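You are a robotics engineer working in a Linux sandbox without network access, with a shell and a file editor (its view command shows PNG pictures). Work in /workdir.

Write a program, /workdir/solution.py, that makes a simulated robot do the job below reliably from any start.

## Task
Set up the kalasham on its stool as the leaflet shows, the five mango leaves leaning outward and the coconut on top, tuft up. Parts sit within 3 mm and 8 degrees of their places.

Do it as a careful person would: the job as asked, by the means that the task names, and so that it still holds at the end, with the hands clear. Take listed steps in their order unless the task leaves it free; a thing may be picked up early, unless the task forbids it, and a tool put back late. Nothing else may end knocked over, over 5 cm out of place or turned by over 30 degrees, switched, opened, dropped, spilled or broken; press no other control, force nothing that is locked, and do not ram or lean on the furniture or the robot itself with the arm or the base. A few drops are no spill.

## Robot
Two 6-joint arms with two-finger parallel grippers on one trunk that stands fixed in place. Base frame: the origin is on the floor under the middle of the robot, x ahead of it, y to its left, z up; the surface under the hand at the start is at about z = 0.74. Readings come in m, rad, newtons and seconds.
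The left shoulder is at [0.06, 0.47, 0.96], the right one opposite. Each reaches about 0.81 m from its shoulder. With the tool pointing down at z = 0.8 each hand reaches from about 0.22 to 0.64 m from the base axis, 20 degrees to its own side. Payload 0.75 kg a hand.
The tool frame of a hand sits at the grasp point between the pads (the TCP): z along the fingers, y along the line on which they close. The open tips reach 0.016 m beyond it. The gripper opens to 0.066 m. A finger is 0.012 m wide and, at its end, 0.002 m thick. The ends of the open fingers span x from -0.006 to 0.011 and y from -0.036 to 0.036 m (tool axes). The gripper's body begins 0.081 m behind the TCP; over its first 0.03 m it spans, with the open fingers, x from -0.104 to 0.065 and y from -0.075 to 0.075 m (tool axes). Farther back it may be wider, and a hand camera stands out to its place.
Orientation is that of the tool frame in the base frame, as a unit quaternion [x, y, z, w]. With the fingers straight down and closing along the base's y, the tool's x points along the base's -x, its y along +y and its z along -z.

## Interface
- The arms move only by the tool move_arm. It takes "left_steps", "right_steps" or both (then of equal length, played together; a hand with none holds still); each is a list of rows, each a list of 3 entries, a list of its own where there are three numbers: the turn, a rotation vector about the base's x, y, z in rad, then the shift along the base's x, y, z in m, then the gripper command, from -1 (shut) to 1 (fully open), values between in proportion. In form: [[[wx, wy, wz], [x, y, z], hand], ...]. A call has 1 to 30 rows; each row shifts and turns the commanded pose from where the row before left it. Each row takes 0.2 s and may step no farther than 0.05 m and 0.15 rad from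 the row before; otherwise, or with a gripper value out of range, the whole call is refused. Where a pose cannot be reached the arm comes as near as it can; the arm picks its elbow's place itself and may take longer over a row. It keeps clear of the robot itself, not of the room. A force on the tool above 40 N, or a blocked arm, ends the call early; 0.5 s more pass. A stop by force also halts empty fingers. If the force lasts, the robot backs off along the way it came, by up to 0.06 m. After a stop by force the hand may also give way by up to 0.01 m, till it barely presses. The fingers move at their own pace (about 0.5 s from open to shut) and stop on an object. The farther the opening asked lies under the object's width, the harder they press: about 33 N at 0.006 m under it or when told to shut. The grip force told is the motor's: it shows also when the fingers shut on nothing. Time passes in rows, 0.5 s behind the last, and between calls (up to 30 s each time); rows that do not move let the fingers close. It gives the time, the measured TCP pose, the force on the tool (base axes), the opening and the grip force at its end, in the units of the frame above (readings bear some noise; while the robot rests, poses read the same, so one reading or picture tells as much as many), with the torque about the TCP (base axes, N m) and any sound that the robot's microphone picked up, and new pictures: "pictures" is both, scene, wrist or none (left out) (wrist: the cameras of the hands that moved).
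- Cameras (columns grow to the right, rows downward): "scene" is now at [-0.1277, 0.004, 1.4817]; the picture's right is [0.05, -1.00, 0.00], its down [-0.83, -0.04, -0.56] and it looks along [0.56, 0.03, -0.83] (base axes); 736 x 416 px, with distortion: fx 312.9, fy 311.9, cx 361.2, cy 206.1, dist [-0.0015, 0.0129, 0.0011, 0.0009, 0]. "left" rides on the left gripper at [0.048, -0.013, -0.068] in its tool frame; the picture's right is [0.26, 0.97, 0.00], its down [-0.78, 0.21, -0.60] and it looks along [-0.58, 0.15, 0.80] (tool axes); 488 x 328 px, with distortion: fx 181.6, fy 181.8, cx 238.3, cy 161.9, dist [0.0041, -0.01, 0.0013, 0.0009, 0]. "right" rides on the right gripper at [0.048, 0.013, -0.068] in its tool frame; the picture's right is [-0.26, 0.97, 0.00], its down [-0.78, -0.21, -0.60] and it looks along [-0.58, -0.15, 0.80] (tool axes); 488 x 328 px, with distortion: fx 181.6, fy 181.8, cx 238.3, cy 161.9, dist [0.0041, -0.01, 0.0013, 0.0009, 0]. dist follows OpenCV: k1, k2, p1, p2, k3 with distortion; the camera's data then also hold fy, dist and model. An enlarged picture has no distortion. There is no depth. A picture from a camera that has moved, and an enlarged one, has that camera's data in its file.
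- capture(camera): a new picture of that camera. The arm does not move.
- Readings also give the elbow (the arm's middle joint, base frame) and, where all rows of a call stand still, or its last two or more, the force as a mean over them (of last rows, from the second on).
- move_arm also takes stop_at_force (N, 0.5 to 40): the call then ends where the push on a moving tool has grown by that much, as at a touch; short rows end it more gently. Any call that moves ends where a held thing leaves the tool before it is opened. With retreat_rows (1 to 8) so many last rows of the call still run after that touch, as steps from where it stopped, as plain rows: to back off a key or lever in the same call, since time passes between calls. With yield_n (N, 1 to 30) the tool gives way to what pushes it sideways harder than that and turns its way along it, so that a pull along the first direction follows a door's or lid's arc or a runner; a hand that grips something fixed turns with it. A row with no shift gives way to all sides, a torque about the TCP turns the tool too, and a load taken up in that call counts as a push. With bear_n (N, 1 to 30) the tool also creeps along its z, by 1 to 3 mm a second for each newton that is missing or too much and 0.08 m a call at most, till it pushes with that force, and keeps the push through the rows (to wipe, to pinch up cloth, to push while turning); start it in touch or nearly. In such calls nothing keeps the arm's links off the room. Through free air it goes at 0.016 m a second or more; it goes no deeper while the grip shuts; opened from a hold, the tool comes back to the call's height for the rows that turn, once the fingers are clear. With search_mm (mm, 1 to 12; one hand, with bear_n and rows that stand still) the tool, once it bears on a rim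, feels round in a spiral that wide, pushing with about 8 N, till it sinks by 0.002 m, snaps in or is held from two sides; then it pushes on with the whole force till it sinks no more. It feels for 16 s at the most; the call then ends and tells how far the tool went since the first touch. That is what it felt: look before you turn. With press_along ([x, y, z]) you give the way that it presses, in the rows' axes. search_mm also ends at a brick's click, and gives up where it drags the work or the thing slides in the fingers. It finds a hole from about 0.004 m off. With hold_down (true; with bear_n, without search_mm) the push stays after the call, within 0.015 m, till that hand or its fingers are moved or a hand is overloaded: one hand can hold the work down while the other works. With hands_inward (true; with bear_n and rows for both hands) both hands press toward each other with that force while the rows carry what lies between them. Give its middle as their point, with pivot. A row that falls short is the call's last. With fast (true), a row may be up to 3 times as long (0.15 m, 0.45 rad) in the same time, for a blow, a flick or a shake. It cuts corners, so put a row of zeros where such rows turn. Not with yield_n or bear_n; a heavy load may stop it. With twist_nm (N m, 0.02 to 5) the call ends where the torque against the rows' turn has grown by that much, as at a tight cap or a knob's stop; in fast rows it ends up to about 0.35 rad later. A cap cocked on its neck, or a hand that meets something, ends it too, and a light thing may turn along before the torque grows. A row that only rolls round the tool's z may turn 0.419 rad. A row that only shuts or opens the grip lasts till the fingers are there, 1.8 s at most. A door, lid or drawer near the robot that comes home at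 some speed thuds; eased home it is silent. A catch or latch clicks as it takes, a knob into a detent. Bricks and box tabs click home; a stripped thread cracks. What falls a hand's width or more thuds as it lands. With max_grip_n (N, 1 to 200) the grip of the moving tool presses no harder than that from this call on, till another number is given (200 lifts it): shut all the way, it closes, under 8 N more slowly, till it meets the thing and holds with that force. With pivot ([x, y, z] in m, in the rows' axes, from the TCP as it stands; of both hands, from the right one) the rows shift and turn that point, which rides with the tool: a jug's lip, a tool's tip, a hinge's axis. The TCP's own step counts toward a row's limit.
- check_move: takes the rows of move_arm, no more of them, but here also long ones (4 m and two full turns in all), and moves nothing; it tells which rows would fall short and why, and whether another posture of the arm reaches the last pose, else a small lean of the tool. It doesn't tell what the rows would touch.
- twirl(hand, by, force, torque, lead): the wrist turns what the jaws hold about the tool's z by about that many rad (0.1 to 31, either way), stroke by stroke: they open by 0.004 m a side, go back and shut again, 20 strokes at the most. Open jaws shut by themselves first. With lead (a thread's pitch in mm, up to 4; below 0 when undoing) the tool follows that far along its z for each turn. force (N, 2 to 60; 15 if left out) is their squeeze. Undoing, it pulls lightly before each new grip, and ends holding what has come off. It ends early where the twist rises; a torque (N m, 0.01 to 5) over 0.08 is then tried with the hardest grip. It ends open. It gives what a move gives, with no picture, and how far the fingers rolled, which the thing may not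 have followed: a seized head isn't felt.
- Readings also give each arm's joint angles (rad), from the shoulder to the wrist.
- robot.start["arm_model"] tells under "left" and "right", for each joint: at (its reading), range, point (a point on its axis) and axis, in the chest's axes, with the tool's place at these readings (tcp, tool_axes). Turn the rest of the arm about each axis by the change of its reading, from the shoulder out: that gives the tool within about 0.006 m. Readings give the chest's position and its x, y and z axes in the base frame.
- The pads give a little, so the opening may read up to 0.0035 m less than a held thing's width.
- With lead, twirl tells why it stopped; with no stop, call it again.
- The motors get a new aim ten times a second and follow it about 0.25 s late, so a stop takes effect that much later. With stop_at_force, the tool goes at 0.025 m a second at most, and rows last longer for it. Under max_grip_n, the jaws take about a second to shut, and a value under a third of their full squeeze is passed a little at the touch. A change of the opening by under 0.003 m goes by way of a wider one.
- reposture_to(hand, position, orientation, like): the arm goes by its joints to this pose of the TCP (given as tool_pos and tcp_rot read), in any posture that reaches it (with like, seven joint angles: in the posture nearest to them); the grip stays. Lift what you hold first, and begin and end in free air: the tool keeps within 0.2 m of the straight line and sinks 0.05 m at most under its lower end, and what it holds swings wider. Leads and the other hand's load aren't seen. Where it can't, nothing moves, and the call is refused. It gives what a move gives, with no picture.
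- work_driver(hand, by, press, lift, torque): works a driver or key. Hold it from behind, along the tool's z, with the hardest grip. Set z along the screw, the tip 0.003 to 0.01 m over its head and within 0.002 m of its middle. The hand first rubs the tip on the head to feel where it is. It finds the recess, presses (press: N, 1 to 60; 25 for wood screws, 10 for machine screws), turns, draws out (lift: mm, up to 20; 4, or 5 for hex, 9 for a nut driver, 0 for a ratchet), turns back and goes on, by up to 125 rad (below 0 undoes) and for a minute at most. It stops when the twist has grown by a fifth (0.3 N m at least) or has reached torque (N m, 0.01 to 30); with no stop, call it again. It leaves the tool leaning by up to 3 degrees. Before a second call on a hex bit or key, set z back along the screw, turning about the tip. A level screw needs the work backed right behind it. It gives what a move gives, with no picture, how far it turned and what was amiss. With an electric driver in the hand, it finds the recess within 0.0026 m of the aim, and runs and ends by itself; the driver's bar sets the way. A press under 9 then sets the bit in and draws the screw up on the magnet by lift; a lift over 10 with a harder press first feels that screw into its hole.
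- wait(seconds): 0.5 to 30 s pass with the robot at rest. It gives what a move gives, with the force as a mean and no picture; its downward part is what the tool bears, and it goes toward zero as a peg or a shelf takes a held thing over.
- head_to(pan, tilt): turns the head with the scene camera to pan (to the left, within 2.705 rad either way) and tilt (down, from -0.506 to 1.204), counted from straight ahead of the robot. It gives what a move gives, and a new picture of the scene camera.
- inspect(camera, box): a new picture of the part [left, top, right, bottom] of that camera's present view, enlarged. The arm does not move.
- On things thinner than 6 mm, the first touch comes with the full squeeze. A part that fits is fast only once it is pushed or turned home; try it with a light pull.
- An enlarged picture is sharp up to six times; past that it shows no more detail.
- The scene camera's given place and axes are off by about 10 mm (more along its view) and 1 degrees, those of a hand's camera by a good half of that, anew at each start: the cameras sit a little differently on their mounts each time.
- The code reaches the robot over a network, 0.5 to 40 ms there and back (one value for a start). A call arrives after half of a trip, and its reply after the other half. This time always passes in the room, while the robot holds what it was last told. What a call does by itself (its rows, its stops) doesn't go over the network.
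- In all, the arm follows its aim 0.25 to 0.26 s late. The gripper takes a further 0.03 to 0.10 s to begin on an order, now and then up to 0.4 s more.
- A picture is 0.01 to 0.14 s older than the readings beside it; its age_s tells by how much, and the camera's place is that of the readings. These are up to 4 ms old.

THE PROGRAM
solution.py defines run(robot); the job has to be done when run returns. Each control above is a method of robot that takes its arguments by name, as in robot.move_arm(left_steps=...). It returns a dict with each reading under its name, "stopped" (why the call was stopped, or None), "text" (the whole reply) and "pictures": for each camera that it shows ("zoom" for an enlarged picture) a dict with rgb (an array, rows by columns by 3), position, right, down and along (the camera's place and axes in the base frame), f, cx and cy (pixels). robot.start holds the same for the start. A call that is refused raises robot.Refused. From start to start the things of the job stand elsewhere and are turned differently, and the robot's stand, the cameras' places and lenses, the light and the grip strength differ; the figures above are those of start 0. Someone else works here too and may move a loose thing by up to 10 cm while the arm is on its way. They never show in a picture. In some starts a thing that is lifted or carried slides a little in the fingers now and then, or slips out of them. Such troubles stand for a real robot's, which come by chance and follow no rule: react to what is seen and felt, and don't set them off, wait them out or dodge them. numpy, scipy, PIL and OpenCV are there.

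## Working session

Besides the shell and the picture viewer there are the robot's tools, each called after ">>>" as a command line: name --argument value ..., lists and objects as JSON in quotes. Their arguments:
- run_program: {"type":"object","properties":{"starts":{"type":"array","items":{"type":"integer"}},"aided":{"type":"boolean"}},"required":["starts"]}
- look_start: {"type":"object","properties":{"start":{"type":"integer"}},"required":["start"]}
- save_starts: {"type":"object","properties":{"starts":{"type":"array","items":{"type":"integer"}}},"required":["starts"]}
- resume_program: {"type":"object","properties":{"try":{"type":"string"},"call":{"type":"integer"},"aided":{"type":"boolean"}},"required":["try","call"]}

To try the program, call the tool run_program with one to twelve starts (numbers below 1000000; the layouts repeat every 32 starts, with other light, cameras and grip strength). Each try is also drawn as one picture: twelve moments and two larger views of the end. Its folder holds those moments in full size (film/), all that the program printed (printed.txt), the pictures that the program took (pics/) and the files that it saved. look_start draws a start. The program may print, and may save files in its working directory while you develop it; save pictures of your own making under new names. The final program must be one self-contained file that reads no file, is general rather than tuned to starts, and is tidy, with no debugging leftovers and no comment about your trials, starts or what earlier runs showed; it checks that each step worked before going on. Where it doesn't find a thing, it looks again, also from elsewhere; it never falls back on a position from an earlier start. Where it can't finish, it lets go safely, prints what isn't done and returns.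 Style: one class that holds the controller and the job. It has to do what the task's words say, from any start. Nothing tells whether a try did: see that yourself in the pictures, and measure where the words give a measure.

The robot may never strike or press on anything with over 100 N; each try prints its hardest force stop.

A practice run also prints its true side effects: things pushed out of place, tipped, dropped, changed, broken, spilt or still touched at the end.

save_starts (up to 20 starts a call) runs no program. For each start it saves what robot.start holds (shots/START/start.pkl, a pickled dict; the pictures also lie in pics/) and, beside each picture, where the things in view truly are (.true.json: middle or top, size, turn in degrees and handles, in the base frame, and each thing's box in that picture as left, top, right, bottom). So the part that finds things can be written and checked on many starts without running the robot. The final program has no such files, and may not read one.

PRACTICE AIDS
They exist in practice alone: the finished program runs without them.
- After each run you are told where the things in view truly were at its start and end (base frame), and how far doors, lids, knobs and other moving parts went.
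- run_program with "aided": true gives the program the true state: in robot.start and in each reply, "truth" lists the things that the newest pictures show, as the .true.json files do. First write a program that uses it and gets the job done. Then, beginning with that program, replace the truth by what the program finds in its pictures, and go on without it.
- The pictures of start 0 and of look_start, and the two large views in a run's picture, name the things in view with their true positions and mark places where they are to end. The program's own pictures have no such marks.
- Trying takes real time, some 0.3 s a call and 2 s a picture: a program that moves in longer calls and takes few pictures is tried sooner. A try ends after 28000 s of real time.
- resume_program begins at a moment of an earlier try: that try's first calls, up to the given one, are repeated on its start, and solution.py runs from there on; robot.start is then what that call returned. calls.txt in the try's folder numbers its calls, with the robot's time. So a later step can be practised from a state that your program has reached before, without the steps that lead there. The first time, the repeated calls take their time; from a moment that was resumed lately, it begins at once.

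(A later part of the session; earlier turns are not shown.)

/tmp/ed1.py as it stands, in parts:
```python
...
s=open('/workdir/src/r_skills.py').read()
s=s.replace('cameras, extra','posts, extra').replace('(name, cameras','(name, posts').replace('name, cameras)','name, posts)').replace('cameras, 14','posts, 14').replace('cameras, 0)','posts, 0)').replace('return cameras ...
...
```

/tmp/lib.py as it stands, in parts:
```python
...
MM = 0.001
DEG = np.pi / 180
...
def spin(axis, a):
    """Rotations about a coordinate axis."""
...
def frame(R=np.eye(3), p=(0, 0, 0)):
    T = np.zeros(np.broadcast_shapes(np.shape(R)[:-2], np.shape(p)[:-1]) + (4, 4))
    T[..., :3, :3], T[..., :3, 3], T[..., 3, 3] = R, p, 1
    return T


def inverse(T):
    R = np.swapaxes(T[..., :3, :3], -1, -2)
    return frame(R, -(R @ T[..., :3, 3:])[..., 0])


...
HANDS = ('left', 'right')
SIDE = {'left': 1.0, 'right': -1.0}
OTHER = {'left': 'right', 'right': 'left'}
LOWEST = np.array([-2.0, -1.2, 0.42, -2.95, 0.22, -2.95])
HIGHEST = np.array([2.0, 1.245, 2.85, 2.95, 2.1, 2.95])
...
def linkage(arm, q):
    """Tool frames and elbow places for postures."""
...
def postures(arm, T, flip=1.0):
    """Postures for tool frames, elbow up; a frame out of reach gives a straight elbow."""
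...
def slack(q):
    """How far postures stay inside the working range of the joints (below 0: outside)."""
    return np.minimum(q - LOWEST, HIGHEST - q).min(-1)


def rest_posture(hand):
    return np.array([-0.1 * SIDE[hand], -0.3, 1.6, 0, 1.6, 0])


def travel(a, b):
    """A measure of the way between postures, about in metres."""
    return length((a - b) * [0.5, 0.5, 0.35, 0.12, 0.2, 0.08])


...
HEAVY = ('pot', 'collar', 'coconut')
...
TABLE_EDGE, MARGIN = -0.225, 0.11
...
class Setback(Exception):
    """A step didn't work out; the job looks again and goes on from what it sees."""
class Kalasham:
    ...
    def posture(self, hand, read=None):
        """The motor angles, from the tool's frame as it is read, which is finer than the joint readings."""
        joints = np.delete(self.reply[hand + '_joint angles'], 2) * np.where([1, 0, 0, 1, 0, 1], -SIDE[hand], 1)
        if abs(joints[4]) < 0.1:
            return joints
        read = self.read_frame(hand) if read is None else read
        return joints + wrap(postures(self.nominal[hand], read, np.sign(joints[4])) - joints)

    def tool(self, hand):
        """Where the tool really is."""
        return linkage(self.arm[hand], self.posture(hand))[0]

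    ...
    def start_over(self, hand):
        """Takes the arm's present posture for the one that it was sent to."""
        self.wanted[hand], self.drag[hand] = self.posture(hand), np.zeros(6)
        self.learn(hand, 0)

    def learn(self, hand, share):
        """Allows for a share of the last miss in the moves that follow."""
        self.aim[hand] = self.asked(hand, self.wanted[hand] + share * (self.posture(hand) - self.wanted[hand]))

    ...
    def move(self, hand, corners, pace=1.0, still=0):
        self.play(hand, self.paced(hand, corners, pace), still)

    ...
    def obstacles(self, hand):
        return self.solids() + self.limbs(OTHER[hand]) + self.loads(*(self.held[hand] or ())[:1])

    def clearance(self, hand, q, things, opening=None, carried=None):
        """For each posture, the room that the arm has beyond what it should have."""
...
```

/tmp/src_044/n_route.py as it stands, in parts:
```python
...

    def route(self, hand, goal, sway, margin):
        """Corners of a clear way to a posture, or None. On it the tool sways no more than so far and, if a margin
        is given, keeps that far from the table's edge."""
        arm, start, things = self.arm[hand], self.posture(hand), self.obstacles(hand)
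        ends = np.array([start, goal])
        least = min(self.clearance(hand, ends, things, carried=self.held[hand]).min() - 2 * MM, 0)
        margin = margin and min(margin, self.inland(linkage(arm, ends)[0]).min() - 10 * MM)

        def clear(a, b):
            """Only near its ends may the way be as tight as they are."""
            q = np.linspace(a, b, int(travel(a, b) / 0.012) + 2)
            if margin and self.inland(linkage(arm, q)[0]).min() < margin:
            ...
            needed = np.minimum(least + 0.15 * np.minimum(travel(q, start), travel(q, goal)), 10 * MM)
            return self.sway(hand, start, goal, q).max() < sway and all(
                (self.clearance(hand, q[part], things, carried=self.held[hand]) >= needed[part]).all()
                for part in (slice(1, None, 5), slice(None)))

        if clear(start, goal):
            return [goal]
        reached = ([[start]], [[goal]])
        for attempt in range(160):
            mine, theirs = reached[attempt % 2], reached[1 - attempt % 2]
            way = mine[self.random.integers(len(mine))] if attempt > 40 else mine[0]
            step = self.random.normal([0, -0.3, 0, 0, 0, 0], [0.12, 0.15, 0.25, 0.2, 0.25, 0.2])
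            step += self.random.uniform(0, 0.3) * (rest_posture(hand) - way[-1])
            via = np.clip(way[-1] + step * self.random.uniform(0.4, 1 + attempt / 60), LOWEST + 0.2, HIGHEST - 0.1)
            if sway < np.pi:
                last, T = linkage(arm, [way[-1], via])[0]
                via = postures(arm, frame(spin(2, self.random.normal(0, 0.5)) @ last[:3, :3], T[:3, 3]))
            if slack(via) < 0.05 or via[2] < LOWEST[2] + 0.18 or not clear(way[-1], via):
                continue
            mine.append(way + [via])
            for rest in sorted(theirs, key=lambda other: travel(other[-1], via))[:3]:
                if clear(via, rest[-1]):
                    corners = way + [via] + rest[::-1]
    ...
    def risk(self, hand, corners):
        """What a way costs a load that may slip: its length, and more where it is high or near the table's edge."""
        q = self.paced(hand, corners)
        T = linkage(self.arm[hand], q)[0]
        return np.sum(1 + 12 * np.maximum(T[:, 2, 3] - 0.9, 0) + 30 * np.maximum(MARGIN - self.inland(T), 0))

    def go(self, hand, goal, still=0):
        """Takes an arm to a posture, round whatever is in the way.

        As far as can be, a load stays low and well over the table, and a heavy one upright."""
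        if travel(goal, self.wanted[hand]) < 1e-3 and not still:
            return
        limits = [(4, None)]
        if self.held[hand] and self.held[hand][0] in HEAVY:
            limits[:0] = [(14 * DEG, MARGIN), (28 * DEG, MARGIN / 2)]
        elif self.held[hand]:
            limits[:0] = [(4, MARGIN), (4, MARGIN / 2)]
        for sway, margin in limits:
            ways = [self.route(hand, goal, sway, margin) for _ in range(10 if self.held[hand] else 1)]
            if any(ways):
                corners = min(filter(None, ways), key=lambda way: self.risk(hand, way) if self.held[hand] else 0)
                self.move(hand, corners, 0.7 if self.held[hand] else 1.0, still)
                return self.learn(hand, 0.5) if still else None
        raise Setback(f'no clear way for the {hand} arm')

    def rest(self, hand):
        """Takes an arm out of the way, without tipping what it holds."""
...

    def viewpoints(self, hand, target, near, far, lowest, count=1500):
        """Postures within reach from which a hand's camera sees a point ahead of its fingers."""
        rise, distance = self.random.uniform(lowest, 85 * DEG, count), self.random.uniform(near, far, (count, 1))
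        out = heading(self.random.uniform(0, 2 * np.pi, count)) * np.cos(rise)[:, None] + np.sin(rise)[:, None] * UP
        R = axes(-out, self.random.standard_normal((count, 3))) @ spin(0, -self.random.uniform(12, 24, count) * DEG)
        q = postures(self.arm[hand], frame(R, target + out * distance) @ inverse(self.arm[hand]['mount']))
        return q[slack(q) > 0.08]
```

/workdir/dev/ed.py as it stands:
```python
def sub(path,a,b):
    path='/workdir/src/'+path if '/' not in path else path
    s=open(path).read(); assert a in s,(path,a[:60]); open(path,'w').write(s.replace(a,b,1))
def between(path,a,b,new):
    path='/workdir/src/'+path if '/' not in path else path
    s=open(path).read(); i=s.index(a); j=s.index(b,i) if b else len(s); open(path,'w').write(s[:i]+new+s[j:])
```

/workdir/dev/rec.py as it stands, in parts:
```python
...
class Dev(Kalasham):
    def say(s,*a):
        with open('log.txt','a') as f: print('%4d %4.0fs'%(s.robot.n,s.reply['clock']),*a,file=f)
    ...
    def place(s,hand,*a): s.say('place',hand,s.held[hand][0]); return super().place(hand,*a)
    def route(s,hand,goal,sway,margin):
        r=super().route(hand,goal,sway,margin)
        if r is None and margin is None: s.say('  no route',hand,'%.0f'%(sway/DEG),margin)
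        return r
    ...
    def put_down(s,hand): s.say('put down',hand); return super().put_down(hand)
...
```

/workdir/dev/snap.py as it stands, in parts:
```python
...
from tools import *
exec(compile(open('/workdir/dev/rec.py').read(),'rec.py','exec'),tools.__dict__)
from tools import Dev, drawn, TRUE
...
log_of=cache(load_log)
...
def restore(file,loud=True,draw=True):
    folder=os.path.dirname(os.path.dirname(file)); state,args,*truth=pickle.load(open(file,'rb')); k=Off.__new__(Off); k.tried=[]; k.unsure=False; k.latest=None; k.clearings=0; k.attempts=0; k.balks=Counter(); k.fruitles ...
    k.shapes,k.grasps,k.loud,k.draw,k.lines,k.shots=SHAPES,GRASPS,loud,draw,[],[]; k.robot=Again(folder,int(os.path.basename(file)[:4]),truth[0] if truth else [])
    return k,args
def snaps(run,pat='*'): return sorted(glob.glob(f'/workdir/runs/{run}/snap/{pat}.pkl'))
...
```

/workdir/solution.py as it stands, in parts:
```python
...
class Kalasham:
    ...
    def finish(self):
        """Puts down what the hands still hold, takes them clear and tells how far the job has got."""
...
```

```bash
cd /workdir; export OMP_NUM_THREADS=1 OPENBLAS_NUM_THREADS=1; ls runs/044_start1042/snap | tail -42 | head -24; cat > /tmp/w2.py <<'E'
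import sys; sys.path.insert(0,'/workdir/dev')
from snap import *
L=log_of('/workdir/runs/044_start1042')
k,a=restore(snaps('044_start1042','0577_advance')[0])
for i in range(569,583):
    n,kw,r=L[i]
    if n=='move_arm':
        k.reply=r
        print(i,{a:len(b) for a,b in kw.items() if hasattr(b,'__len__')},r['clock'],r['left_tool_pos'],r['left_contact_force'],r['left_torque'],k.posture('left'),'slack %.3f'%slack(k.posture('left')))
print(L[578][2]['text']); print(np.array([r[0]+r[1] for r in L[578][1]['left_steps'][:8]]))
print(LOWEST,HIGHEST)
for i in (577,578):
    k.reply=L[575 if i==577 else 578][2]
    q=k.posture('left')
    print(i,k.tool('left'),linkage(k.arm['left'],q)[1])
    for n,t in zip(list(k.at)+['f','h','fore','upper'],k.obstacles('left')):
        c=k.clearance('left',q[None],[t],carried=k.held['left'])
        if c<0.04: print(n,c)
print(k.at['stool'][:3,3])
E
python3 /tmp/w2.py
```

```text
0513_measure.pkl
0520_measure.pkl
0520_review.pkl
0523_measure.pkl
0532_advance.pkl
0532_measure.pkl
0533_measure.pkl
0536_see.pkl
0540_measure.pkl
0547_load.pkl
0549_advance.pkl
0556_advance.pkl
0558_measure.pkl
0561_see.pkl
0564_measure.pkl
0570_load.pkl
0572_advance.pkl
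0575_load.pkl
0577_advance.pkl
0579_load.pkl
0581_review.pkl
0582_measure.pkl
0590_advance.pkl
0590_measure.pkl
569 {'left_steps': 5} 1050.8 [0.5871, 0.2625, 0.8718] [-5.3, 2.1, 2.3] [0.2, 0.08, -0.02] [-0.054  0.851  1.254 -1.205  1.281 -1.123] slack 0.394
570 {'left_steps': 11} 1053.5 [0.5842, 0.2623, 0.9217] [1.3, -0.4, -6.8] [0.06, -0.12, 0.0] [-0.056  0.759  1.243 -1.169  1.326 -1.235] slack 0.486
573 {'left_steps': 30} 1064.3 [0.6121, 0.1425, 0.9694] [3.1, -0.8, -7.5] [0.07, 0.16, 0.03] [-0.414  0.724  0.906 -0.471  1.027  0.609] slack 0.486
574 {'left_steps': 30} 1070.8 [0.5804, -0.0093, 1.174] [-0.6, 3.0, -6.5] [-0.04, 0.19, 0.0] [-0.786  0.685  0.58   0.235  0.685  2.508] slack 0.160
575 {'left_steps': 10} 1073.4 [0.5586, -0.0825, 1.0452] [-5.0, 6.1, -3.0] [-0.09, 0.01, -0.01] [-0.892  1.042  0.233  0.275  0.863  2.832] slack -0.187
578 {'left_steps': 30} 1079.0 [0.5447, -0.0904, 1.015] [-10.0, 14.2, -3.9] [-0.09, 0.16, -0.01] [-0.904  0.99   0.401  0.24   0.805  2.79 ] slack -0.019
579 {'left_steps': 28} 1085.9 [0.54, 0.2525, 0.9852] [12.5, -12.1, -3.8] [-0.01, 0.04, -0.1] [-0.725  0.739  0.958  0.903  1.697  1.287] slack 0.403
clock: 1079.0
left_tool_pos: [0.5447, -0.0904, 1.015]
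left_tcp_rot: [0.841, -0.274, 0.433, 0.173]
left_contact_force: [-10.0, 14.2, -3.9]
left_torque: [-0.09, 0.16, -0.01]
left_grip_width: 0.0271
left_finger_force: 30.0
left_joint angles: [0.904, 0.995, 0.0, 0.394, -0.241, 0.808, -2.789]
left_elbow: [0.2382, 0.2459, 1.0748]
right_tool_pos: [0.3617, -0.4396, 1.1563]
right_tcp_rot: [-0.045, 0.99, 0.006, 0.13]
right_contact_force: [0.3, 0.2, -0.9]
right_torque: [-0.01, 0.03, 0.0]
right_grip_width: 0.0657
right_finger_force: 0.0
right_joint angles: [0.103, -0.314, 0.0, 1.597, -0.003, 1.599, 0.01]
right_elbow: [0.0226, -0.477, 1.2652]
left joints allow a turn about the tool's z of: [0.175, -5.76]
chest position: [-0.0001, -0.0001, 0.9602]
chest axes: [[1.0, 0.0, 0.0], [0.0, 1.0, -0.0001], [0.0, 0.0001, 1.0]]
head pan, tilt: [-0.037, 0.843]
stops so far: 1, the hardest at 40 N
stopped in row 4 (left hand): the force on the tool passed its limit at 40 N (the readings are from after the stop); the commanded pose is now the measured one
[[-0.048  0.014 -0.009 -0.012 -0.001  0.022]
 [-0.044  0.035 -0.023 -0.019 -0.007  0.018]
 [-0.042  0.035 -0.024 -0.02  -0.006  0.018]
 [-0.041  0.036 -0.025 -0.02  -0.004  0.018]
 [-0.04   0.036 -0.026 -0.021 -0.003  0.017]
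 [-0.038  0.037 -0.026 -0.021 -0.002  0.017]
 [-0.038  0.057  0.006 -0.01  -0.001  0.005]
 [-0.036  0.075  0.035  0.001 -0.    -0.006]]
[-2.   -1.2   0.42 -2.95  0.22 -2.95] [2.    1.245 2.85  2.95  2.1   2.95 ]
577 [[ 0.393 -0.606  0.691  0.561]
 [-0.346 -0.794 -0.499 -0.076]
 [ 0.852 -0.043 -0.522  1.042]
 [ 0.     0.     0.     1.   ]] [0.242 0.247 1.061]
trunk [0.014]
board [0.014]
table [0.014]
wall [0.014]
rack [0.014]
stand [0.014]
leaflet [0.014]
stool [0.014]
ring [0.014]
pot [0.014]
marigold [0.014]
collar [0.014]
leaf3 [0.001]
leaf1 [0.014]
leaf4 [0.014]
leaf5 [0.014]
leaf2 [0.014]
f [0.014]
h [0.014]
fore [0.014]
upper [0.014]
578 [[ 0.458 -0.617  0.64   0.547]
 [-0.351 -0.787 -0.507 -0.083]
 [ 0.816  0.008 -0.577  1.012]
 [ 0.     0.     0.     1.   ]] [0.236 0.249 1.075]
trunk [0.014]
board [0.014]
table [0.014]
wall [0.014]
rack [0.014]
stand [0.014]
leaflet [0.014]
stool [0.014]
ring [0.014]
pot [0.008]
marigold [0.014]
collar [-0.002]
leaf3 [-0.005]
leaf1 [0.014]
leaf4 [-0.005]
leaf5 [0.014]
leaf2 [0.014]
f [0.014]
h [0.014]
fore [0.014]
upper [0.014]
[ 0.565 -0.075  0.779]
```

```bash
cd /workdir; export OMP_NUM_THREADS=1 OPENBLAS_NUM_THREADS=1; cat dev/ed.py; cat dev/build.sh; cat dev/tools.py | head -30; grep -n "self.rest(\|self.route(" src/*.py; grep -n "^RESERVE\|^MARGIN\|^STANDOFF\|RESERVE *=" src/*.py; cat src/p_look.py
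```

```text
def sub(path,a,b):
    path='/workdir/src/'+path if '/' not in path else path
    s=open(path).read(); assert a in s,(path,a[:60]); open(path,'w').write(s.replace(a,b,1))
def between(path,a,b,new):
    path='/workdir/src/'+path if '/' not in path else path
    s=open(path).read(); i=s.index(a); j=s.index(b,i) if b else len(s); open(path,'w').write(s[:i]+new+s[j:])
#!/bin/sh
# usage: dev/build.sh [experiment]   (no argument: the final program)
cd /workdir
if [ -n "$1" ]; then cat src/[a-y]_*.py dev/rec.py dev/$1.py > solution.py; else cat src/[a-z]_*.py > solution.py; fi
python3 -c "compile(open('solution.py').read(),'solution.py','exec')"
from scipy.optimize import least_squares
import pickle, time, glob, sys, os
_src=''.join(open(f).read() for f in sorted(glob.glob('/workdir/src/[a-y]_*.py'))); open('/tmp/lib.py','w').write(_src); exec(compile(_src,'/tmp/lib.py','exec'))
np.set_printoptions(precision=3, suppress=True, linewidth=170)
from mont import mont
def overlay(view,items,s=2,crop=None,pad=15):
    im=cv2.resize(np.ascontiguousarray(view['rgb'][...,::-1]),None,fx=s,fy=s,interpolation=cv2.INTER_CUBIC); al=[]
    for k,(shape,T) in enumerate(items):
        P,uv,n,kind=outline(view,shape,T,[it for j,it in enumerate(items) if j!=k]); al.append(uv)
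        for p,nn,kk in zip(uv,n,kind):
            q=(p+0.5)*s-0.5
            cv2.circle(im,tuple(int(x*16) for x in q),16,[(255,255,0),(255,0,255),(255,255,255)][min(kk,2)],-1,cv2.LINE_AA,4)
            if kk==1 and crop=='n': cv2.line(im,tuple(int(x) for x in q),tuple(int(x) for x in q+nn*6),(255,0,255))
    if crop and sum(len(a) for a in al):
        a=np.vstack(al); c=(a.min(0)+a.max(0))/2; h=(a.max(0)-a.min(0)).max()/2+pad
        im=cv2.getRectSubPix(im,(int(2*h*s),int(2*h*s)),tuple(map(float,c*s)))
    return im
def geo_views():
    V,X,tr=pickle.load(open('/workdir/dev/geo.pkl','rb'))
    return {k:dict(rgb=v['rgb'],T=frame(v['R'],v['C']),f=v['f'],c=v['c'],blind=[],doubt=doubt(0.5*MM,0.15*DEG)) for k,v in V.items()},tr
def shapefit(make,params,sig,T,views,rounds=5,spread=None):
    "params: dict name->value/tuple; sig: same keys -> sd"
    keys=list(params); sizes=[np.size(params[k]) for k in keys]
    x0=np.concatenate([np.ravel(params[k]) for k in keys]).astype(float); sg=np.concatenate([np.broadcast_to(np.ravel(sig[k]),n) for k,n in zip(keys,sizes)]).astype(float)
    def un(x): return {k:(tuple(v) if np.ndim(params[k]) else v[0]) for k,v in zip(keys,np.split(x,np.cumsum(sizes)[:-1]))}
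    x=x0.copy(); spread=doubt(2*MM,2*DEG) if spread is None else spread
    (r,),views=fit([(make(**un(x)),T,spread)],views); T=r['T']; ux=np.zeros(len(x)); up=np.zeros(6+6*len(views))
    for it in range(rounds):
        width=max(1.0,4-it*0.6); sh=make(**un(x)); alt=[make(**un(x+np.eye(len(x))[j]*0.02)) for j in range(len(x))]
        A=[];b=[];W=[]; c=carry(T,sh['middle'])
src/n_route.py:123:            ways = [self.route(hand, goal, sway, margin) for _ in range(10 if self.held[hand] else 1)]
src/o_calib.py:53:            self.rest(hand)
src/p_look.py:107:            self.rest(hand)
src/p_look.py:152:            self.rest(hand)
src/p_look.py:186:            self.rest(hand)
src/r_skills.py:59:            self.rest(OTHER[hand])
src/r_skills.py:187:        self.rest(taker)
src/r_skills.py:192:        self.rest(giver)
src/s_nudge.py:33:        self.rest(OTHER[hand])
src/s_nudge.py:80:        self.rest(OTHER[hand])
src/t_job.py:13:            self.rest(hand)
src/t_job.py:125:            self.rest(hand)
src/t_job.py:137:            self.rest(hand)
src/t_job.py:172:                self.rest(OTHER[hand])
src/t_job.py:173:                self.rest(hand)
src/t_job.py:209:                    self.rest(hand)
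src/g_grasps.py:18:STANDOFF, LIFT = 60 * MM, 60 * MM
src/g_grasps.py:21:DETOUR, FULL_GRIP, RESERVE = 4.0, 200, 0.04
    # ------------------------------------------------------------ finding and measuring

    def ground(self):
        return [(self.shape(name), self.at[name]) for name in ('table', 'board', 'rack', 'stand', 'stool')]

    def over_stool(self, spot):
        return length((spot - self.at['stool'][:3, 3])[:2]) < 0.1 and spot[2] > self.at['stool'][2, 3]

    def veiled(self, views, *but):
        """The views with all that could hide something in them but the named things."""
        things = self.solids(*FURNITURE, *but) + self.loads(*but)
        return [dict(view, blind=view['blind'] + things) for view in views]

    def looks(self, posts, points):
        """Views from posts: cameras, each with a posture that its hand is to take first, or with None."""
        views = [self.look(camera, points) for camera, q in posts if q is None]
        for hand, q in sorted([post for post in posts if post[1] is not None],
                              key=lambda post: travel(post[1], self.wanted[post[0]])):
            if travel(q, self.wanted[hand]) > 1e-3:
                self.go(hand, q, still=3)
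            views.append(self.look(hand, points))
        return views

    def views(self, cameras, points, *but):
        return self.veiled([self.look(camera, points) for camera in cameras], *but)

    def extent(self, name, margin=10 * MM):
        P = carry(self.where(name), self.shape(name)['sparse'])
        return np.vstack([P + margin * way for way in np.vstack([np.eye(3), -np.eye(3)])])

    def measure(self, spreads, views, tries=4, others=()):
        """Fits things (name: doubt) to views and notes those that are there. Gives the worth of each fit.

        A fit that suits one view alone counts for less, and is sought again along that view's line of sight.
        Last, other frames are tried for the first thing."""
        parts, best = [(self.shape(name), self.where(name), spread) for name, spread in spreads.items()], None
        shape, T, spread = parts[0]
        for attempt in range(tries + len(others)):
            parts[0] = (shape, T, spread * (1 + attempt / 3))
            if attempt >= tries:
                parts[0] = (shape, others[attempt - tries], doubt(2.5 * MM, 5 * DEG))
            elif attempt % 2:
                surest = views[np.argmax([match * min(count, 25) for match, count in best[0]['per_view']])]
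                sight = np.r_[unit(carry(T, shape['middle']) - surest['T'][:3, 3]), 0, 0, 0]
                parts[0] = (shape, best[0]['T'], 0.7 * spread + np.outer(sight, sight) * 4 * MM)
            results, moved = fit(parts, views, seed=attempt)
            results = [rated(kind_of(name), self.shape(name), result, moved) for name, result in zip(spreads, results)]
            matches = sorted(match for match, count in results[0]['per_view'] if count > 20)
            results[0]['worth'] *= np.interp(([1] + matches)[-2:][0], [0.25, 0.5], [0.7, 1])
            if best is None or results[0]['worth'] > best[0]['worth']:
                best = results
            if best[0]['worth'] > 0.6:
                break
        for name, result in zip(spreads, best):
            if result['worth'] > SURE:
                self.note(name, result['T'])
        return [result['worth'] for result in best]

    def see(self, views, kind, near=None, least=0.4):
        """Notes the loose parts of a kind that views show, in place of those they should show. Gives their names."""
        loose = [name for name in PARTS if kind_of(name) == kind and name not in self.done and not self.holder(name)]
        former = [self.at.pop(name) for name in loose
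                  if name in self.at and (near is None or kind != 'leaf' or length(self.middle(name) - near) < 0.09)]
        missing = [name for name in loose if name not in self.at]
        known, ground, level = self.solids(*FURNITURE), self.ground(), FELT
        if near is not None and kind != 'leaf' and self.over_stool(near):
            known, level = self.solids(*FURNITURE, 'stool'), self.at['stool'][2, 3]
            ground += [(self.shape(name), self.at[name]) for name in self.done]
        blanks = [spot for sought, spot in self.blanks if sought == kind]
        found = find(views, kind, self.shapes[kind], len(missing), known + self.loads(), ground, self.at['board'],
                     level, near, former, least, blanks)
        if level == FELT and kind != 'leaf':
            found = [result for result in found if not self.over_stool(carry(result['T'], self.shapes[kind]['middle']))]
        for name, result in zip(missing, found):
            self.note(name, result['T'])
        return missing[:len(found)]

    def loose(self, kind):
        """The parts of a kind that are known to lie about."""
        return [name for name in PARTS if kind_of(name) == kind and name in self.at and name not in self.done]

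    def survey(self, view, kinds=('coconut', 'pot', 'collar', 'marigold', 'ring', 'leaf')):
        """Notes the loose parts in an overview, the plain ones first, so that no look-alike takes their place."""
        view = dict(view, T=self.head, white=self.white['scene'])
        for kind in [kind for kind in kinds if kind == 'leaf' or not self.see([view], kind, least=0.62)]:
            self.see([view], kind)

    def furnish(self, view):
        """Notes the board, and what stands by it, from the head's overview."""
        view = dict(view, T=self.head)
        view['white'] = table_white(view)
        board = None if view['white'] is None else guess_board(view)
        if board is None:
            raise Setback('the board is not in sight')
        (result,), _ = fit([(self.shapes['board'], board, doubt([4 * MM, 4 * MM, 0], [0, 0, DEG]))], [view])
        board = result['T']
        self.at.update(board=board, table=board, wall=board, rack=board, stand=board @ frame(p=(0.085, 0.311, 0.009)),
                       leaflet=guess_leaflet(view, board))
        for camera in ('scene',) + HANDS:
            lens = self.lens[camera]
            white = table_white(view if camera == 'scene' else lens_view(lens, camera_frame(lens)), board)
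            self.white[camera] = self.white.get('scene', view['white']) if white is None else white

    def prepare(self):
        """Finds the board and the stool, calibrates on it and finds the parts."""
        for hand in HANDS:
            self.rest(hand)
            self.grip(hand, 0)
            self.idle_force[hand] = self.reply[hand + '_finger_force']
            self.grip(hand, WIDEST)
        view = self.overview()
        self.furnish(view)
        stool = guess_stool(view)
        if stool is None:
            raise Setback('the stool is not in sight')
        self.at['stool'] = stool
        if not self.calibrate():
            raise Setback('the cameras could not be calibrated on the stool')
        self.furnish(view)
        self.at['stool'] = self.squared(self.at['stool'], view)
        self.survey(view)
        self.ready = True

    def squared(self, stool, view):
        """The stool's frame turned by whole dots, so that it suits the stool's sides."""
        best = best_turn(self.shapes['stool'], stool, np.arange(4) * 22.5, [dict(view, T=self.head)])['T']
        turn = bearing((inverse(stool) @ best)[:3, 0])
        return stool @ frame(spin(2, turn - wrap(turn, 22.5 * DEG)))

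    def follow_stool(self):
        """Measures the stool again, looks for it if it has been moved, and takes what stands on it along."""
        old, level = self.at['stool'], doubt([2.5 * MM, 2.5 * MM, 0], [0, 0, 1.5 * DEG])
        if self.measure({'stool': level}, self.views(['scene'], self.extent('stool', 15 * MM), 'stool'))[0] < SURE:
            view = self.overview()
            stool = guess_stool(view)
            if stool is None:
                raise Setback('the stool is not in sight')
            stool = self.squared(stool, view)
            turn = wrap(bearing(stool[:3, 0]) - bearing(old[:3, 0]), 90 * DEG)
            self.at['stool'] = frame(spin(2, turn) @ old[:3, :3], np.r_[stool[:2, 3], old[2, 3]])
            for name in self.done:
                self.at[name] = self.at['stool'] @ inverse(old) @ self.at[name]
            self.measure({'stool': level}, self.views(['scene'], self.extent('stool', 15 * MM), 'stool'))

    def look_down(self, spot, face=None):
        """Views of a place on the table: from the nearer hand if one can see it, and from the head.

        The hand looks from above, and a little along the normal of a face; with none, from the head's side."""
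        face = unit(np.cross(UP, self.head[:3, 3] - spot)) if face is None else face
        points = spot + box_skin(0, np.array([0.12, 0.12, 0.02]), 1)
        for hand in HANDS:
            self.rest(hand)
        views = [self.look('scene', points)]
        for hand in sorted(HANDS, key=lambda hand: -SIDE[hand] * spot[1]):
            if self.held[hand]:
                continue
            self.opening[hand] = WIDEST
            q = self.viewpoints(hand, spot, 0.18, 0.24, 35 * DEG)[:200]
            q = q[self.clearance(hand, q, self.obstacles(hand)) > 10 * MM]
            eyes = (linkage(self.arm[hand], q)[0] @ self.arm[hand]['mount'])[:, :3, 3]
            others = [(shape, T) for shape, T in self.solids(*FURNITURE)
                      if length(carry(T, shape['middle']) - spot) > 0.04]
            free = room(np.linspace(spot + 20 * MM * UP, eyes, 14), others).min(0)
            sight = unit(eyes - spot)
            worth = (np.minimum(free, 0.02) * 30 + 2 * sight[:, 2] + 1.5 * np.minimum(np.abs(sight @ face), 0.55)
                     - 0.5 * travel(q, self.wanted[hand]) + self.random.uniform(0, 0.1, len(q)))
            if len(q):
                self.go(hand, q[worth.argmax()], still=3)
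                return [self.look(hand, points)] + views
        return views

    def locate(self, name):
        """Looks at a loose part from close by. Gives the names of the parts of its kind that lie there."""
        spot, R = self.middle(name), self.at[name][:3, :3]
        face = R @ np.cross(EY, self.shapes['leaf']['along'][64]) if name in LEAVES else UP
        self.blanks = [blank for blank in self.blanks if length(blank[1] - spot) > 60 * MM]
        names = self.see(self.look_down(spot, face), kind_of(name), spot)
        if not names:
            self.blanks.append((kind_of(name), spot))
        return names

    def search(self, name):
        """Looks for a lost part: with the head, then with the hands on the stool and along the table."""
        kind = kind_of(name)
        for hand in HANDS:
            self.rest(hand)
        overview = self.overview()
        self.survey(overview, [kind])
        y, x = combinations((-0.3, -0.45, -0.15, 0.0, 0.15, 0.3, 0.45), (0.09, -0.09))
        for spot in [self.at['stool'][:3, 3] + 30 * MM * UP, *carry(self.at['board'], np.column_stack([x, y, 0 * x]))]:
            if self.loose(kind):
                return
            self.see(self.look_down(spot), kind, spot)
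        if not self.loose(kind):
            # Something else may have been moved, so that it is taken to hide this part.
            self.blanks.clear()
            self.survey(overview)
            self.fruitless += 1
            raise Setback(f'the {kind} is not to be found')

    def insight(self, camera, T, parts, focus, things):
        """What a camera at a frame would tell of where each of the parts (shape, frame) is about a point."""
        view, gains = dict(lens_view(self.lens[camera], T), blind=[]), []
        for shape, at in parts:
            others = before(view, shape, at, things + [part for part in parts if part[1] is not at])
            P, _, normal, _ = outline(view, shape, at, others)
            J = normal_motion(view, P, normal, focus)[:, :3] * np.exp(-length(P - focus) / 0.05)[:, None] * MM
            gains.append(J.T @ J * ((4.8 if camera == 'scene' else 2.7) * facing(view, shape, at)) ** 2)
        return np.array(gains)

    def best_view(self, hand, q, parts, focus, things, near, known=0):
        """Of some postures, one near a given one in which a hand's camera and the head's add most to what is known
        of parts (shape, frame) about a point. Gives it, and what each of the two cameras tells there."""
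        options = []
        for posture in q:
            limbs = self.limbs(hand, posture, self.opening[hand])
            mine = self.insight(hand, limbs[0][1] @ self.arm[hand]['mount'], parts, focus, things + limbs[:1])
            head = self.insight('scene', self.head, parts, focus, things + limbs)
            cost = blur(known + mine + head) + 0.3 * blur(mine) + 0.15 * travel(posture, near)
            options.append((cost, posture, mine, head))
        return min(options, key=lambda option: option[0])[1:]

    def lookouts(self, hand, parts, focus, things, known=0, enough=0.62):
        """Posts that tell where parts (shape, frame) are about a point: the head, and one or two of a free hand.

        One will do if it leaves little enough doubt and isn't alone in showing the first part."""
        self.opening[hand] = WIDEST
        q = self.viewpoints(hand, focus, 0.16, 0.26, 8 * DEG, 3000)[:300]
        q = q[self.clearance(hand, q, things + parts) > 12 * MM]
        eyes = (linkage(self.arm[hand], q)[0] @ self.arm[hand]['mount'])[:, :3, 3]
        in_sight = 20 * room(np.linspace(focus + 0.25 * (eyes - focus), eyes, 12), things).min(0)
        posts, other, near = [('scene', None)], self.head[:3, 3], self.wanted[hand]
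        for _ in range(min(len(q), 2)):
            promise = (np.sin(angle(eyes - focus, other - focus)) + in_sight - 0.3 * travel(q, near)
                       + self.random.uniform(0, 0.3, len(q)))
            near, mine, head = self.best_view(hand, q[np.argsort(-promise)[:12]], parts, focus, things, near, known)
            known, other = known + mine, eyes[travel(q, near).argmin()]
            posts.append((hand, near))
            if blur(known + head) < enough and blur((known - mine + head)[:1]) < 3.4:
                break
        return posts
```

```bash
cd /workdir; export OMP_NUM_THREADS=1 OPENBLAS_NUM_THREADS=1; cp -r src /tmp/src_044b; cat > /tmp/e1.py <<'E'
import sys; sys.path.insert(0,'/workdir/dev')
from ed import *
sub('n_route.py','''    def route(self, hand, goal, sway, margin):
        """Corners of a clear way to a posture, or None. On it the tool sways no more than so far and, if a margin
        is given, keeps that far from the table's edge."""
''','''    def route(self, hand, goal, sway, margin, attempts):
        """Corners of a clear way to a posture, or None. On it the tool sways no more than so far and, if a margin
        is given, keeps that far from the table's edge. Late attempts go by short steps, to get out of tight spots."""
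''')
sub('n_route.py','''        for attempt in range(160):
''','''        for attempt in range(attempts):
''')
sub('n_route.py','''            via = np.clip(way[-1] + step * self.random.uniform(0.4, 1 + attempt / 60), LOWEST + 0.2, HIGHEST - 0.1)
''','''            step *= self.random.uniform(0.4, 1 + attempt / 60) if attempt < 160 else self.random.uniform(0.15, 0.9)
            via = np.clip(way[-1] + step, LOWEST + 0.2, HIGHEST - 0.1)
''')
between('n_route.py','''        limits = [(4, None)]
''','''            if any(ways):''','''        limits = [(4, None, 160), (4, None, 2400)]
        if self.held[hand] and self.held[hand][0] in HEAVY:
            limits[:0] = [(14 * DEG, MARGIN, 160), (28 * DEG, MARGIN / 2, 160)]
        elif self.held[hand]:
            limits[:0] = [(4, MARGIN, 160), (4, MARGIN / 2, 160)]
        for limit in limits:
            ways = [self.route(hand, goal, *limit) for _ in range(10 if self.held[hand] and limit != limits[-1] else 1)]
''')
sub('/workdir/dev/rec.py','''    def route(s,hand,goal,sway,margin):
        r=super().route(hand,goal,sway,margin)
        if r is None and margin is None: s.say('  no route',hand,'%.0f'%(sway/DEG),margin)''','''    def route(s,hand,goal,sway,margin,n):
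        r=super().route(hand,goal,sway,margin,n)
        if r is None and margin is None: s.say('  no route',hand,'%.0f'%(sway/DEG),margin,n)''')
E
python3 /tmp/e1.py; cat > /tmp/w1.py <<'E'
import sys; sys.path.insert(0,'/workdir/dev')
from snap import *
k,a=restore('/workdir/runs/044_start1014/snap/0536_measure.pkl',loud=False)
L=log_of('/workdir/runs/044_start1014')
G=k.held['right'][1]
k.reply=L[541][2]; T=k.tool('right')@G
k.held['left']=('leaf5',inverse(k.tool('left'))@T); k.held['right']=None
k.reply=L[543][2]; k.opening=dict(left=0,right=0.0137)
for h in HANDS: k.start_over(h)
def trial(hand,n=8):
    for _ in range(n):
        t=time.time(); r=k.route(hand,rest_posture(hand),4,None,2400); print(r and (len(r),round(sum(travel(a,b) for a,b in zip([k.posture(hand)]+r,r)),2)),'%.1fs'%(time.time()-t),end='; ')
    print()
trial('right')
k.play=lambda *a,**kw:None
def go(hand,goal,still=0): k.goal=goal
k.go=go
k.rest('left')
post=k.posture
k.posture=lambda hand,read=None: k.goal if hand=='left' else post(hand)
trial('right')
k.posture=post
k.reply=L[555][2]; k.held['left']=None; k.opening=dict(left=0.0107,right=0.0137)
for h in HANDS: k.start_over(h); print(h,k.tool(h)[:3,3],k.clearance(h,k.posture(h)[None],k.obstacles(h)))
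trial('left',4); trial('right',4)
E
python3 /tmp/w1.py
```

```text
None 12.4s; None 10.2s; None 12.6s; None 11.1s; None 13.2s; None 12.8s; None 10.5s; None 12.3s; 
(7, np.float64(1.34)) 2.9s; (7, np.float64(1.27)) 12.4s; (4, np.float64(1.47)) 0.5s; (5, np.float64(1.24)) 1.8s; (5, np.float64(1.43)) 0.5s; (6, np.float64(2.09)) 0.6s; (5, np.float64(1.21)) 2.8s; (5, np.float64(1.85)) 0.3s; 
left [0.364 0.068 0.853] [-0.009]
right [0.352 0.146 0.904] [-0.013]
None 8.5s; None 6.7s; None 6.7s; None 6.8s; 
(3, np.float64(1.1)) 0.5s; (4, np.float64(1.15)) 3.3s; (4, np.float64(1.03)) 0.2s; (5, np.float64(1.2)) 0.3s; 
```

```bash
cd /workdir; export OMP_NUM_THREADS=1 OPENBLAS_NUM_THREADS=1; grep -c "no route" runs/04[234]_*/log.txt | grep -v ":0"; cat > /tmp/e2.py <<'E'
import sys; sys.path.insert(0,'/workdir/dev')
from ed import *
sub('n_route.py','def route(self, hand, goal, sway, margin, attempts):','def route(self, hand, goal, sway=4, margin=None, attempts=160):')
between('n_route.py','''    def go(self, hand, goal, still=0):''','''    def viewpoints(''','''    def best_route(self, hand, goal):
        """Corners of a way to a posture, or None.

        As far as can be, a load stays low and well over the table, and a heavy one upright."""
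        if not self.held[hand]:
            return self.route(hand, goal)
        sways = (14 * DEG, 28 * DEG, 4) if self.held[hand][0] in HEAVY else (4, 4, 4)
        for sway, margin in zip(sways, (MARGIN, MARGIN / 2, None)):
            ways = [self.route(hand, goal, sway, margin) for _ in range(10)]
            if any(ways):
                return min(filter(None, ways), key=lambda way: self.risk(hand, way))
        return None

    def follow(self, hand, corners, still):
        self.move(hand, corners, 0.7 if self.held[hand] else 1.0, still)
        if still:
            self.learn(hand, 0.5)

    def go(self, hand, goal, still=0):
        """Takes an arm to a posture, round whatever is in the way."""
        corners = self.best_route(hand, goal)
        if corners is None:
            raise Setback(f'no clear way for the {hand} arm')
        self.follow(hand, corners, still)

    def haven(self, hand):
        """A posture in which an arm is out of the way, and what it holds is not tipped."""
        if not self.held[hand]:
            return rest_posture(hand)
        tool, spots = self.tool(hand), self.random.uniform((0.36, 0.2, 0.92), (0.54, 0.42, 1.05), (400, 3))
        R = spin(2, self.random.normal(0, 1, len(spots))) @ tool[:3, :3]
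        q = postures(self.arm[hand], frame(R, spots * [1, SIDE[hand], 1]))
        q = q[slack(q) > 0.1]
        q = q[np.argsort(travel(q, self.wanted[hand]))[:40]]
        q = q[self.clearance(hand, q, self.obstacles(hand), carried=self.held[hand]) > 13 * MM]
        return q[0] if len(q) else rest_posture(hand)

    def withdraw(self, hand):
        """Takes an arm to its haven. Gives whether it found a way there."""
        goal = self.haven(hand)
        if travel(goal, self.wanted[hand]) < 1e-3:
            return True
        corners = self.best_route(hand, goal) or self.route(hand, goal, attempts=2400)
        if corners:
            self.follow(hand, corners, 3 if self.held[hand] else 0)
        return bool(corners)

    def rest(self, hand):
        """Takes an arm out of the way. If it is hemmed in, the other arm makes room first."""
        if not (self.withdraw(hand) or self.withdraw(OTHER[hand]) and self.withdraw(hand)):
            raise Setback(f'no clear way for the {hand} arm')

''')
sub('/workdir/dev/rec.py','''    def route(s,hand,goal,sway,margin,n):
        r=super().route(hand,goal,sway,margin,n)
        if r is None and margin is None: s.say('  no route',hand,'%.0f'%(sway/DEG),margin,n)''','''    def route(s,hand,goal,sway=4,margin=None,attempts=160):
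        r=super().route(hand,goal,sway,margin,attempts)
        if r is None and margin is None: s.say('  no route',hand,'%.0f'%(sway/DEG),margin,attempts)''')
sub('t_job.py','''        for hand in HANDS:
            for _ in range(3):
                with suppress(Setback):
                    if self.held[hand]:
                        self.put_down(hand)
''','''        for hand in sorted(HANDS, key=lambda hand: bool(self.held[hand])):
            for _ in range(3):
                with suppress(Setback):
                    if self.held[hand]:
                        self.put_down(hand)
''')
E
python3 /tmp/e2.py; grep -n "self.go(" src/*.py; cat src/z_run.py; cat dev/t1.py; sed -n 45,70p src/o_calib.py
```

```text
runs/044_start1014/log.txt:17
src/o_calib.py:49:                        self.go(hand, q, still=3)
src/p_look.py:20:                self.go(hand, q, still=3)
src/p_look.py:168:                self.go(hand, q[worth.argmax()], still=3)
src/r_skills.py:16:        self.go(hand, post, still=3)
src/r_skills.py:26:        self.go(hand, self.reach(hand, back(tool, 45 * MM)), still=2)
src/r_skills.py:107:                self.go(hand, self.reach(hand, high))
src/r_skills.py:129:            self.go(hand, min(q, key=doubt_left), still=3)
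src/r_skills.py:188:        self.go(giver, q, still=3)
src/r_skills.py:204:        self.go(hand, self.reach(hand, raised(tool, 40 * MM)), still=3)
src/r_skills.py:246:        self.go(hand, self.reach(hand, raised(seat, SEATS[kind_of(name)].hover + 30 * MM) @ inverse(G)), still=3)
src/s_nudge.py:35:        self.go(hand, self.reach(hand, raised(tools[0], 30 * MM)), still=2)
src/s_nudge.py:82:        self.go(hand, self.reach(hand, raised(stroke[0], 35 * MM)), still=2)


def run(robot):
    job = Kalasham(robot)
    job.work()
    job.finish()
def run(robot):
    k=Dev(Recorder(robot)); t0=time.process_time(); k.patience=12
    k.work(); k.finish(); k.say('cpu',time.process_time()-t0); print(len(k.done),'done')
                todo = self.telling_postures(hand, 8 - seen)
                while todo:
                    q = todo.pop(int(np.argmin(travel(np.array(todo), self.posture(hand)))))
                    with suppress(Setback):
                        self.go(hand, q, still=3)
                        seen += sight(hand, (30 if seen < 3 else 12) * MM)
                if seen >= 7:
                    break
            self.rest(hand)
            if seen < 5:
                return False
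        return True
```

```bash
cd /workdir; export OMP_NUM_THREADS=1 OPENBLAS_NUM_THREADS=1; cat > /tmp/w1.py <<'E'
import sys; sys.path.insert(0,'/workdir/dev')
from snap import *
k,a=restore('/workdir/runs/044_start1014/snap/0536_measure.pkl',loud=True)
L=log_of('/workdir/runs/044_start1014')
G=k.held['right'][1]
k.reply=L[541][2]; T=k.tool('right')@G
k.held['left']=('leaf5',inverse(k.tool('left'))@T); k.held['right']=None
k.reply=L[543][2]; k.opening=dict(left=0,right=0.0137)
for h in HANDS: k.start_over(h)
k.posture=lambda hand,read=None: k.wanted[hand]
def play(hand,way,still=0,**o):
    way=np.array(way); c=k.clearance(hand,way,k.obstacles(hand),carried=k.held[hand]); print('play',hand,len(way),'least room %.1f mm'%(c.min()*1000)); k.wanted[hand]=way[-1]
k.play=play
t=time.time(); k.rest('right'); print(time.time()-t, k.wanted); k.rest('right'); k.rest('left'); k.go('right',k.wanted['right']); k.finish.__func__
E
python3 /tmp/w1.py; dev/build.sh; python3 /tmp/lint.py | grep -v "unused local" | head; awk 'length>120' solution.py | head -3; cat /tmp/q8.py | head -30; timeout 300 python3 /tmp/q8.py | tail -12
```

```text
  no route right 229 None 160
  no route right 229 None 2400
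play left 5 least room 12.2 mm
  no route right 229 None 160
play right 32 least room 14.0 mm
16.149979829788208 {'left': array([-0.718,  0.508,  1.126,  0.359,  1.636,  1.696]), 'right': array([ 0.1, -0.3,  1.6,  0. ,  1.6,  0. ])}
play left 4 least room 14.0 mm
play right 1 least room 14.0 mm
unused globals {'run', 'Seat'}
unused methods {'__init__'} unset {'patience'} unread set() clash set()
import sys; sys.path.insert(0,'/workdir/dev')
from snap import *
# the changed code on logged replies: preparation, then one step from many moments
class Stop(Exception): pass
class T(Off):
    def play(s,*a,**k): raise Stop
    def look(s,*a,**k): raise Stop
    def rest(s,hand): pass
    def follow_stool(s): pass
    def locate(s,name): return [name]
n=0
for f in snaps('043_start100[1279]','*advance')[::3]:
    k,args=restore(f,loud=False,draw=False); k.__class__=T
    try: k.advance(*args)
    except Stop: n+=1
    except Setback as e: print(f,e)
print(n)
k,args=restore(snaps('043_start1003','*advance')[12],loud=False,draw=False); print(k.best_push(k.loose('leaf')[0])[:2])
class Head(Again):
    Refused=Exception
r=Head('/workdir/runs/043_start1000',0,[]); r.start=with_rgb(r.start); k=Kalasham(r); k.prepare(); print(r.n,list(k.at))
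37
(np.float64(4.270399984185935), 'right')
54 ['trunk', 'board', 'table', 'wall', 'rack', 'stand', 'leaflet', 'stool', 'coconut', 'pot', 'collar', 'marigold', 'ring', 'leaf1', 'leaf2', 'leaf3', 'leaf4', 'leaf5']
```

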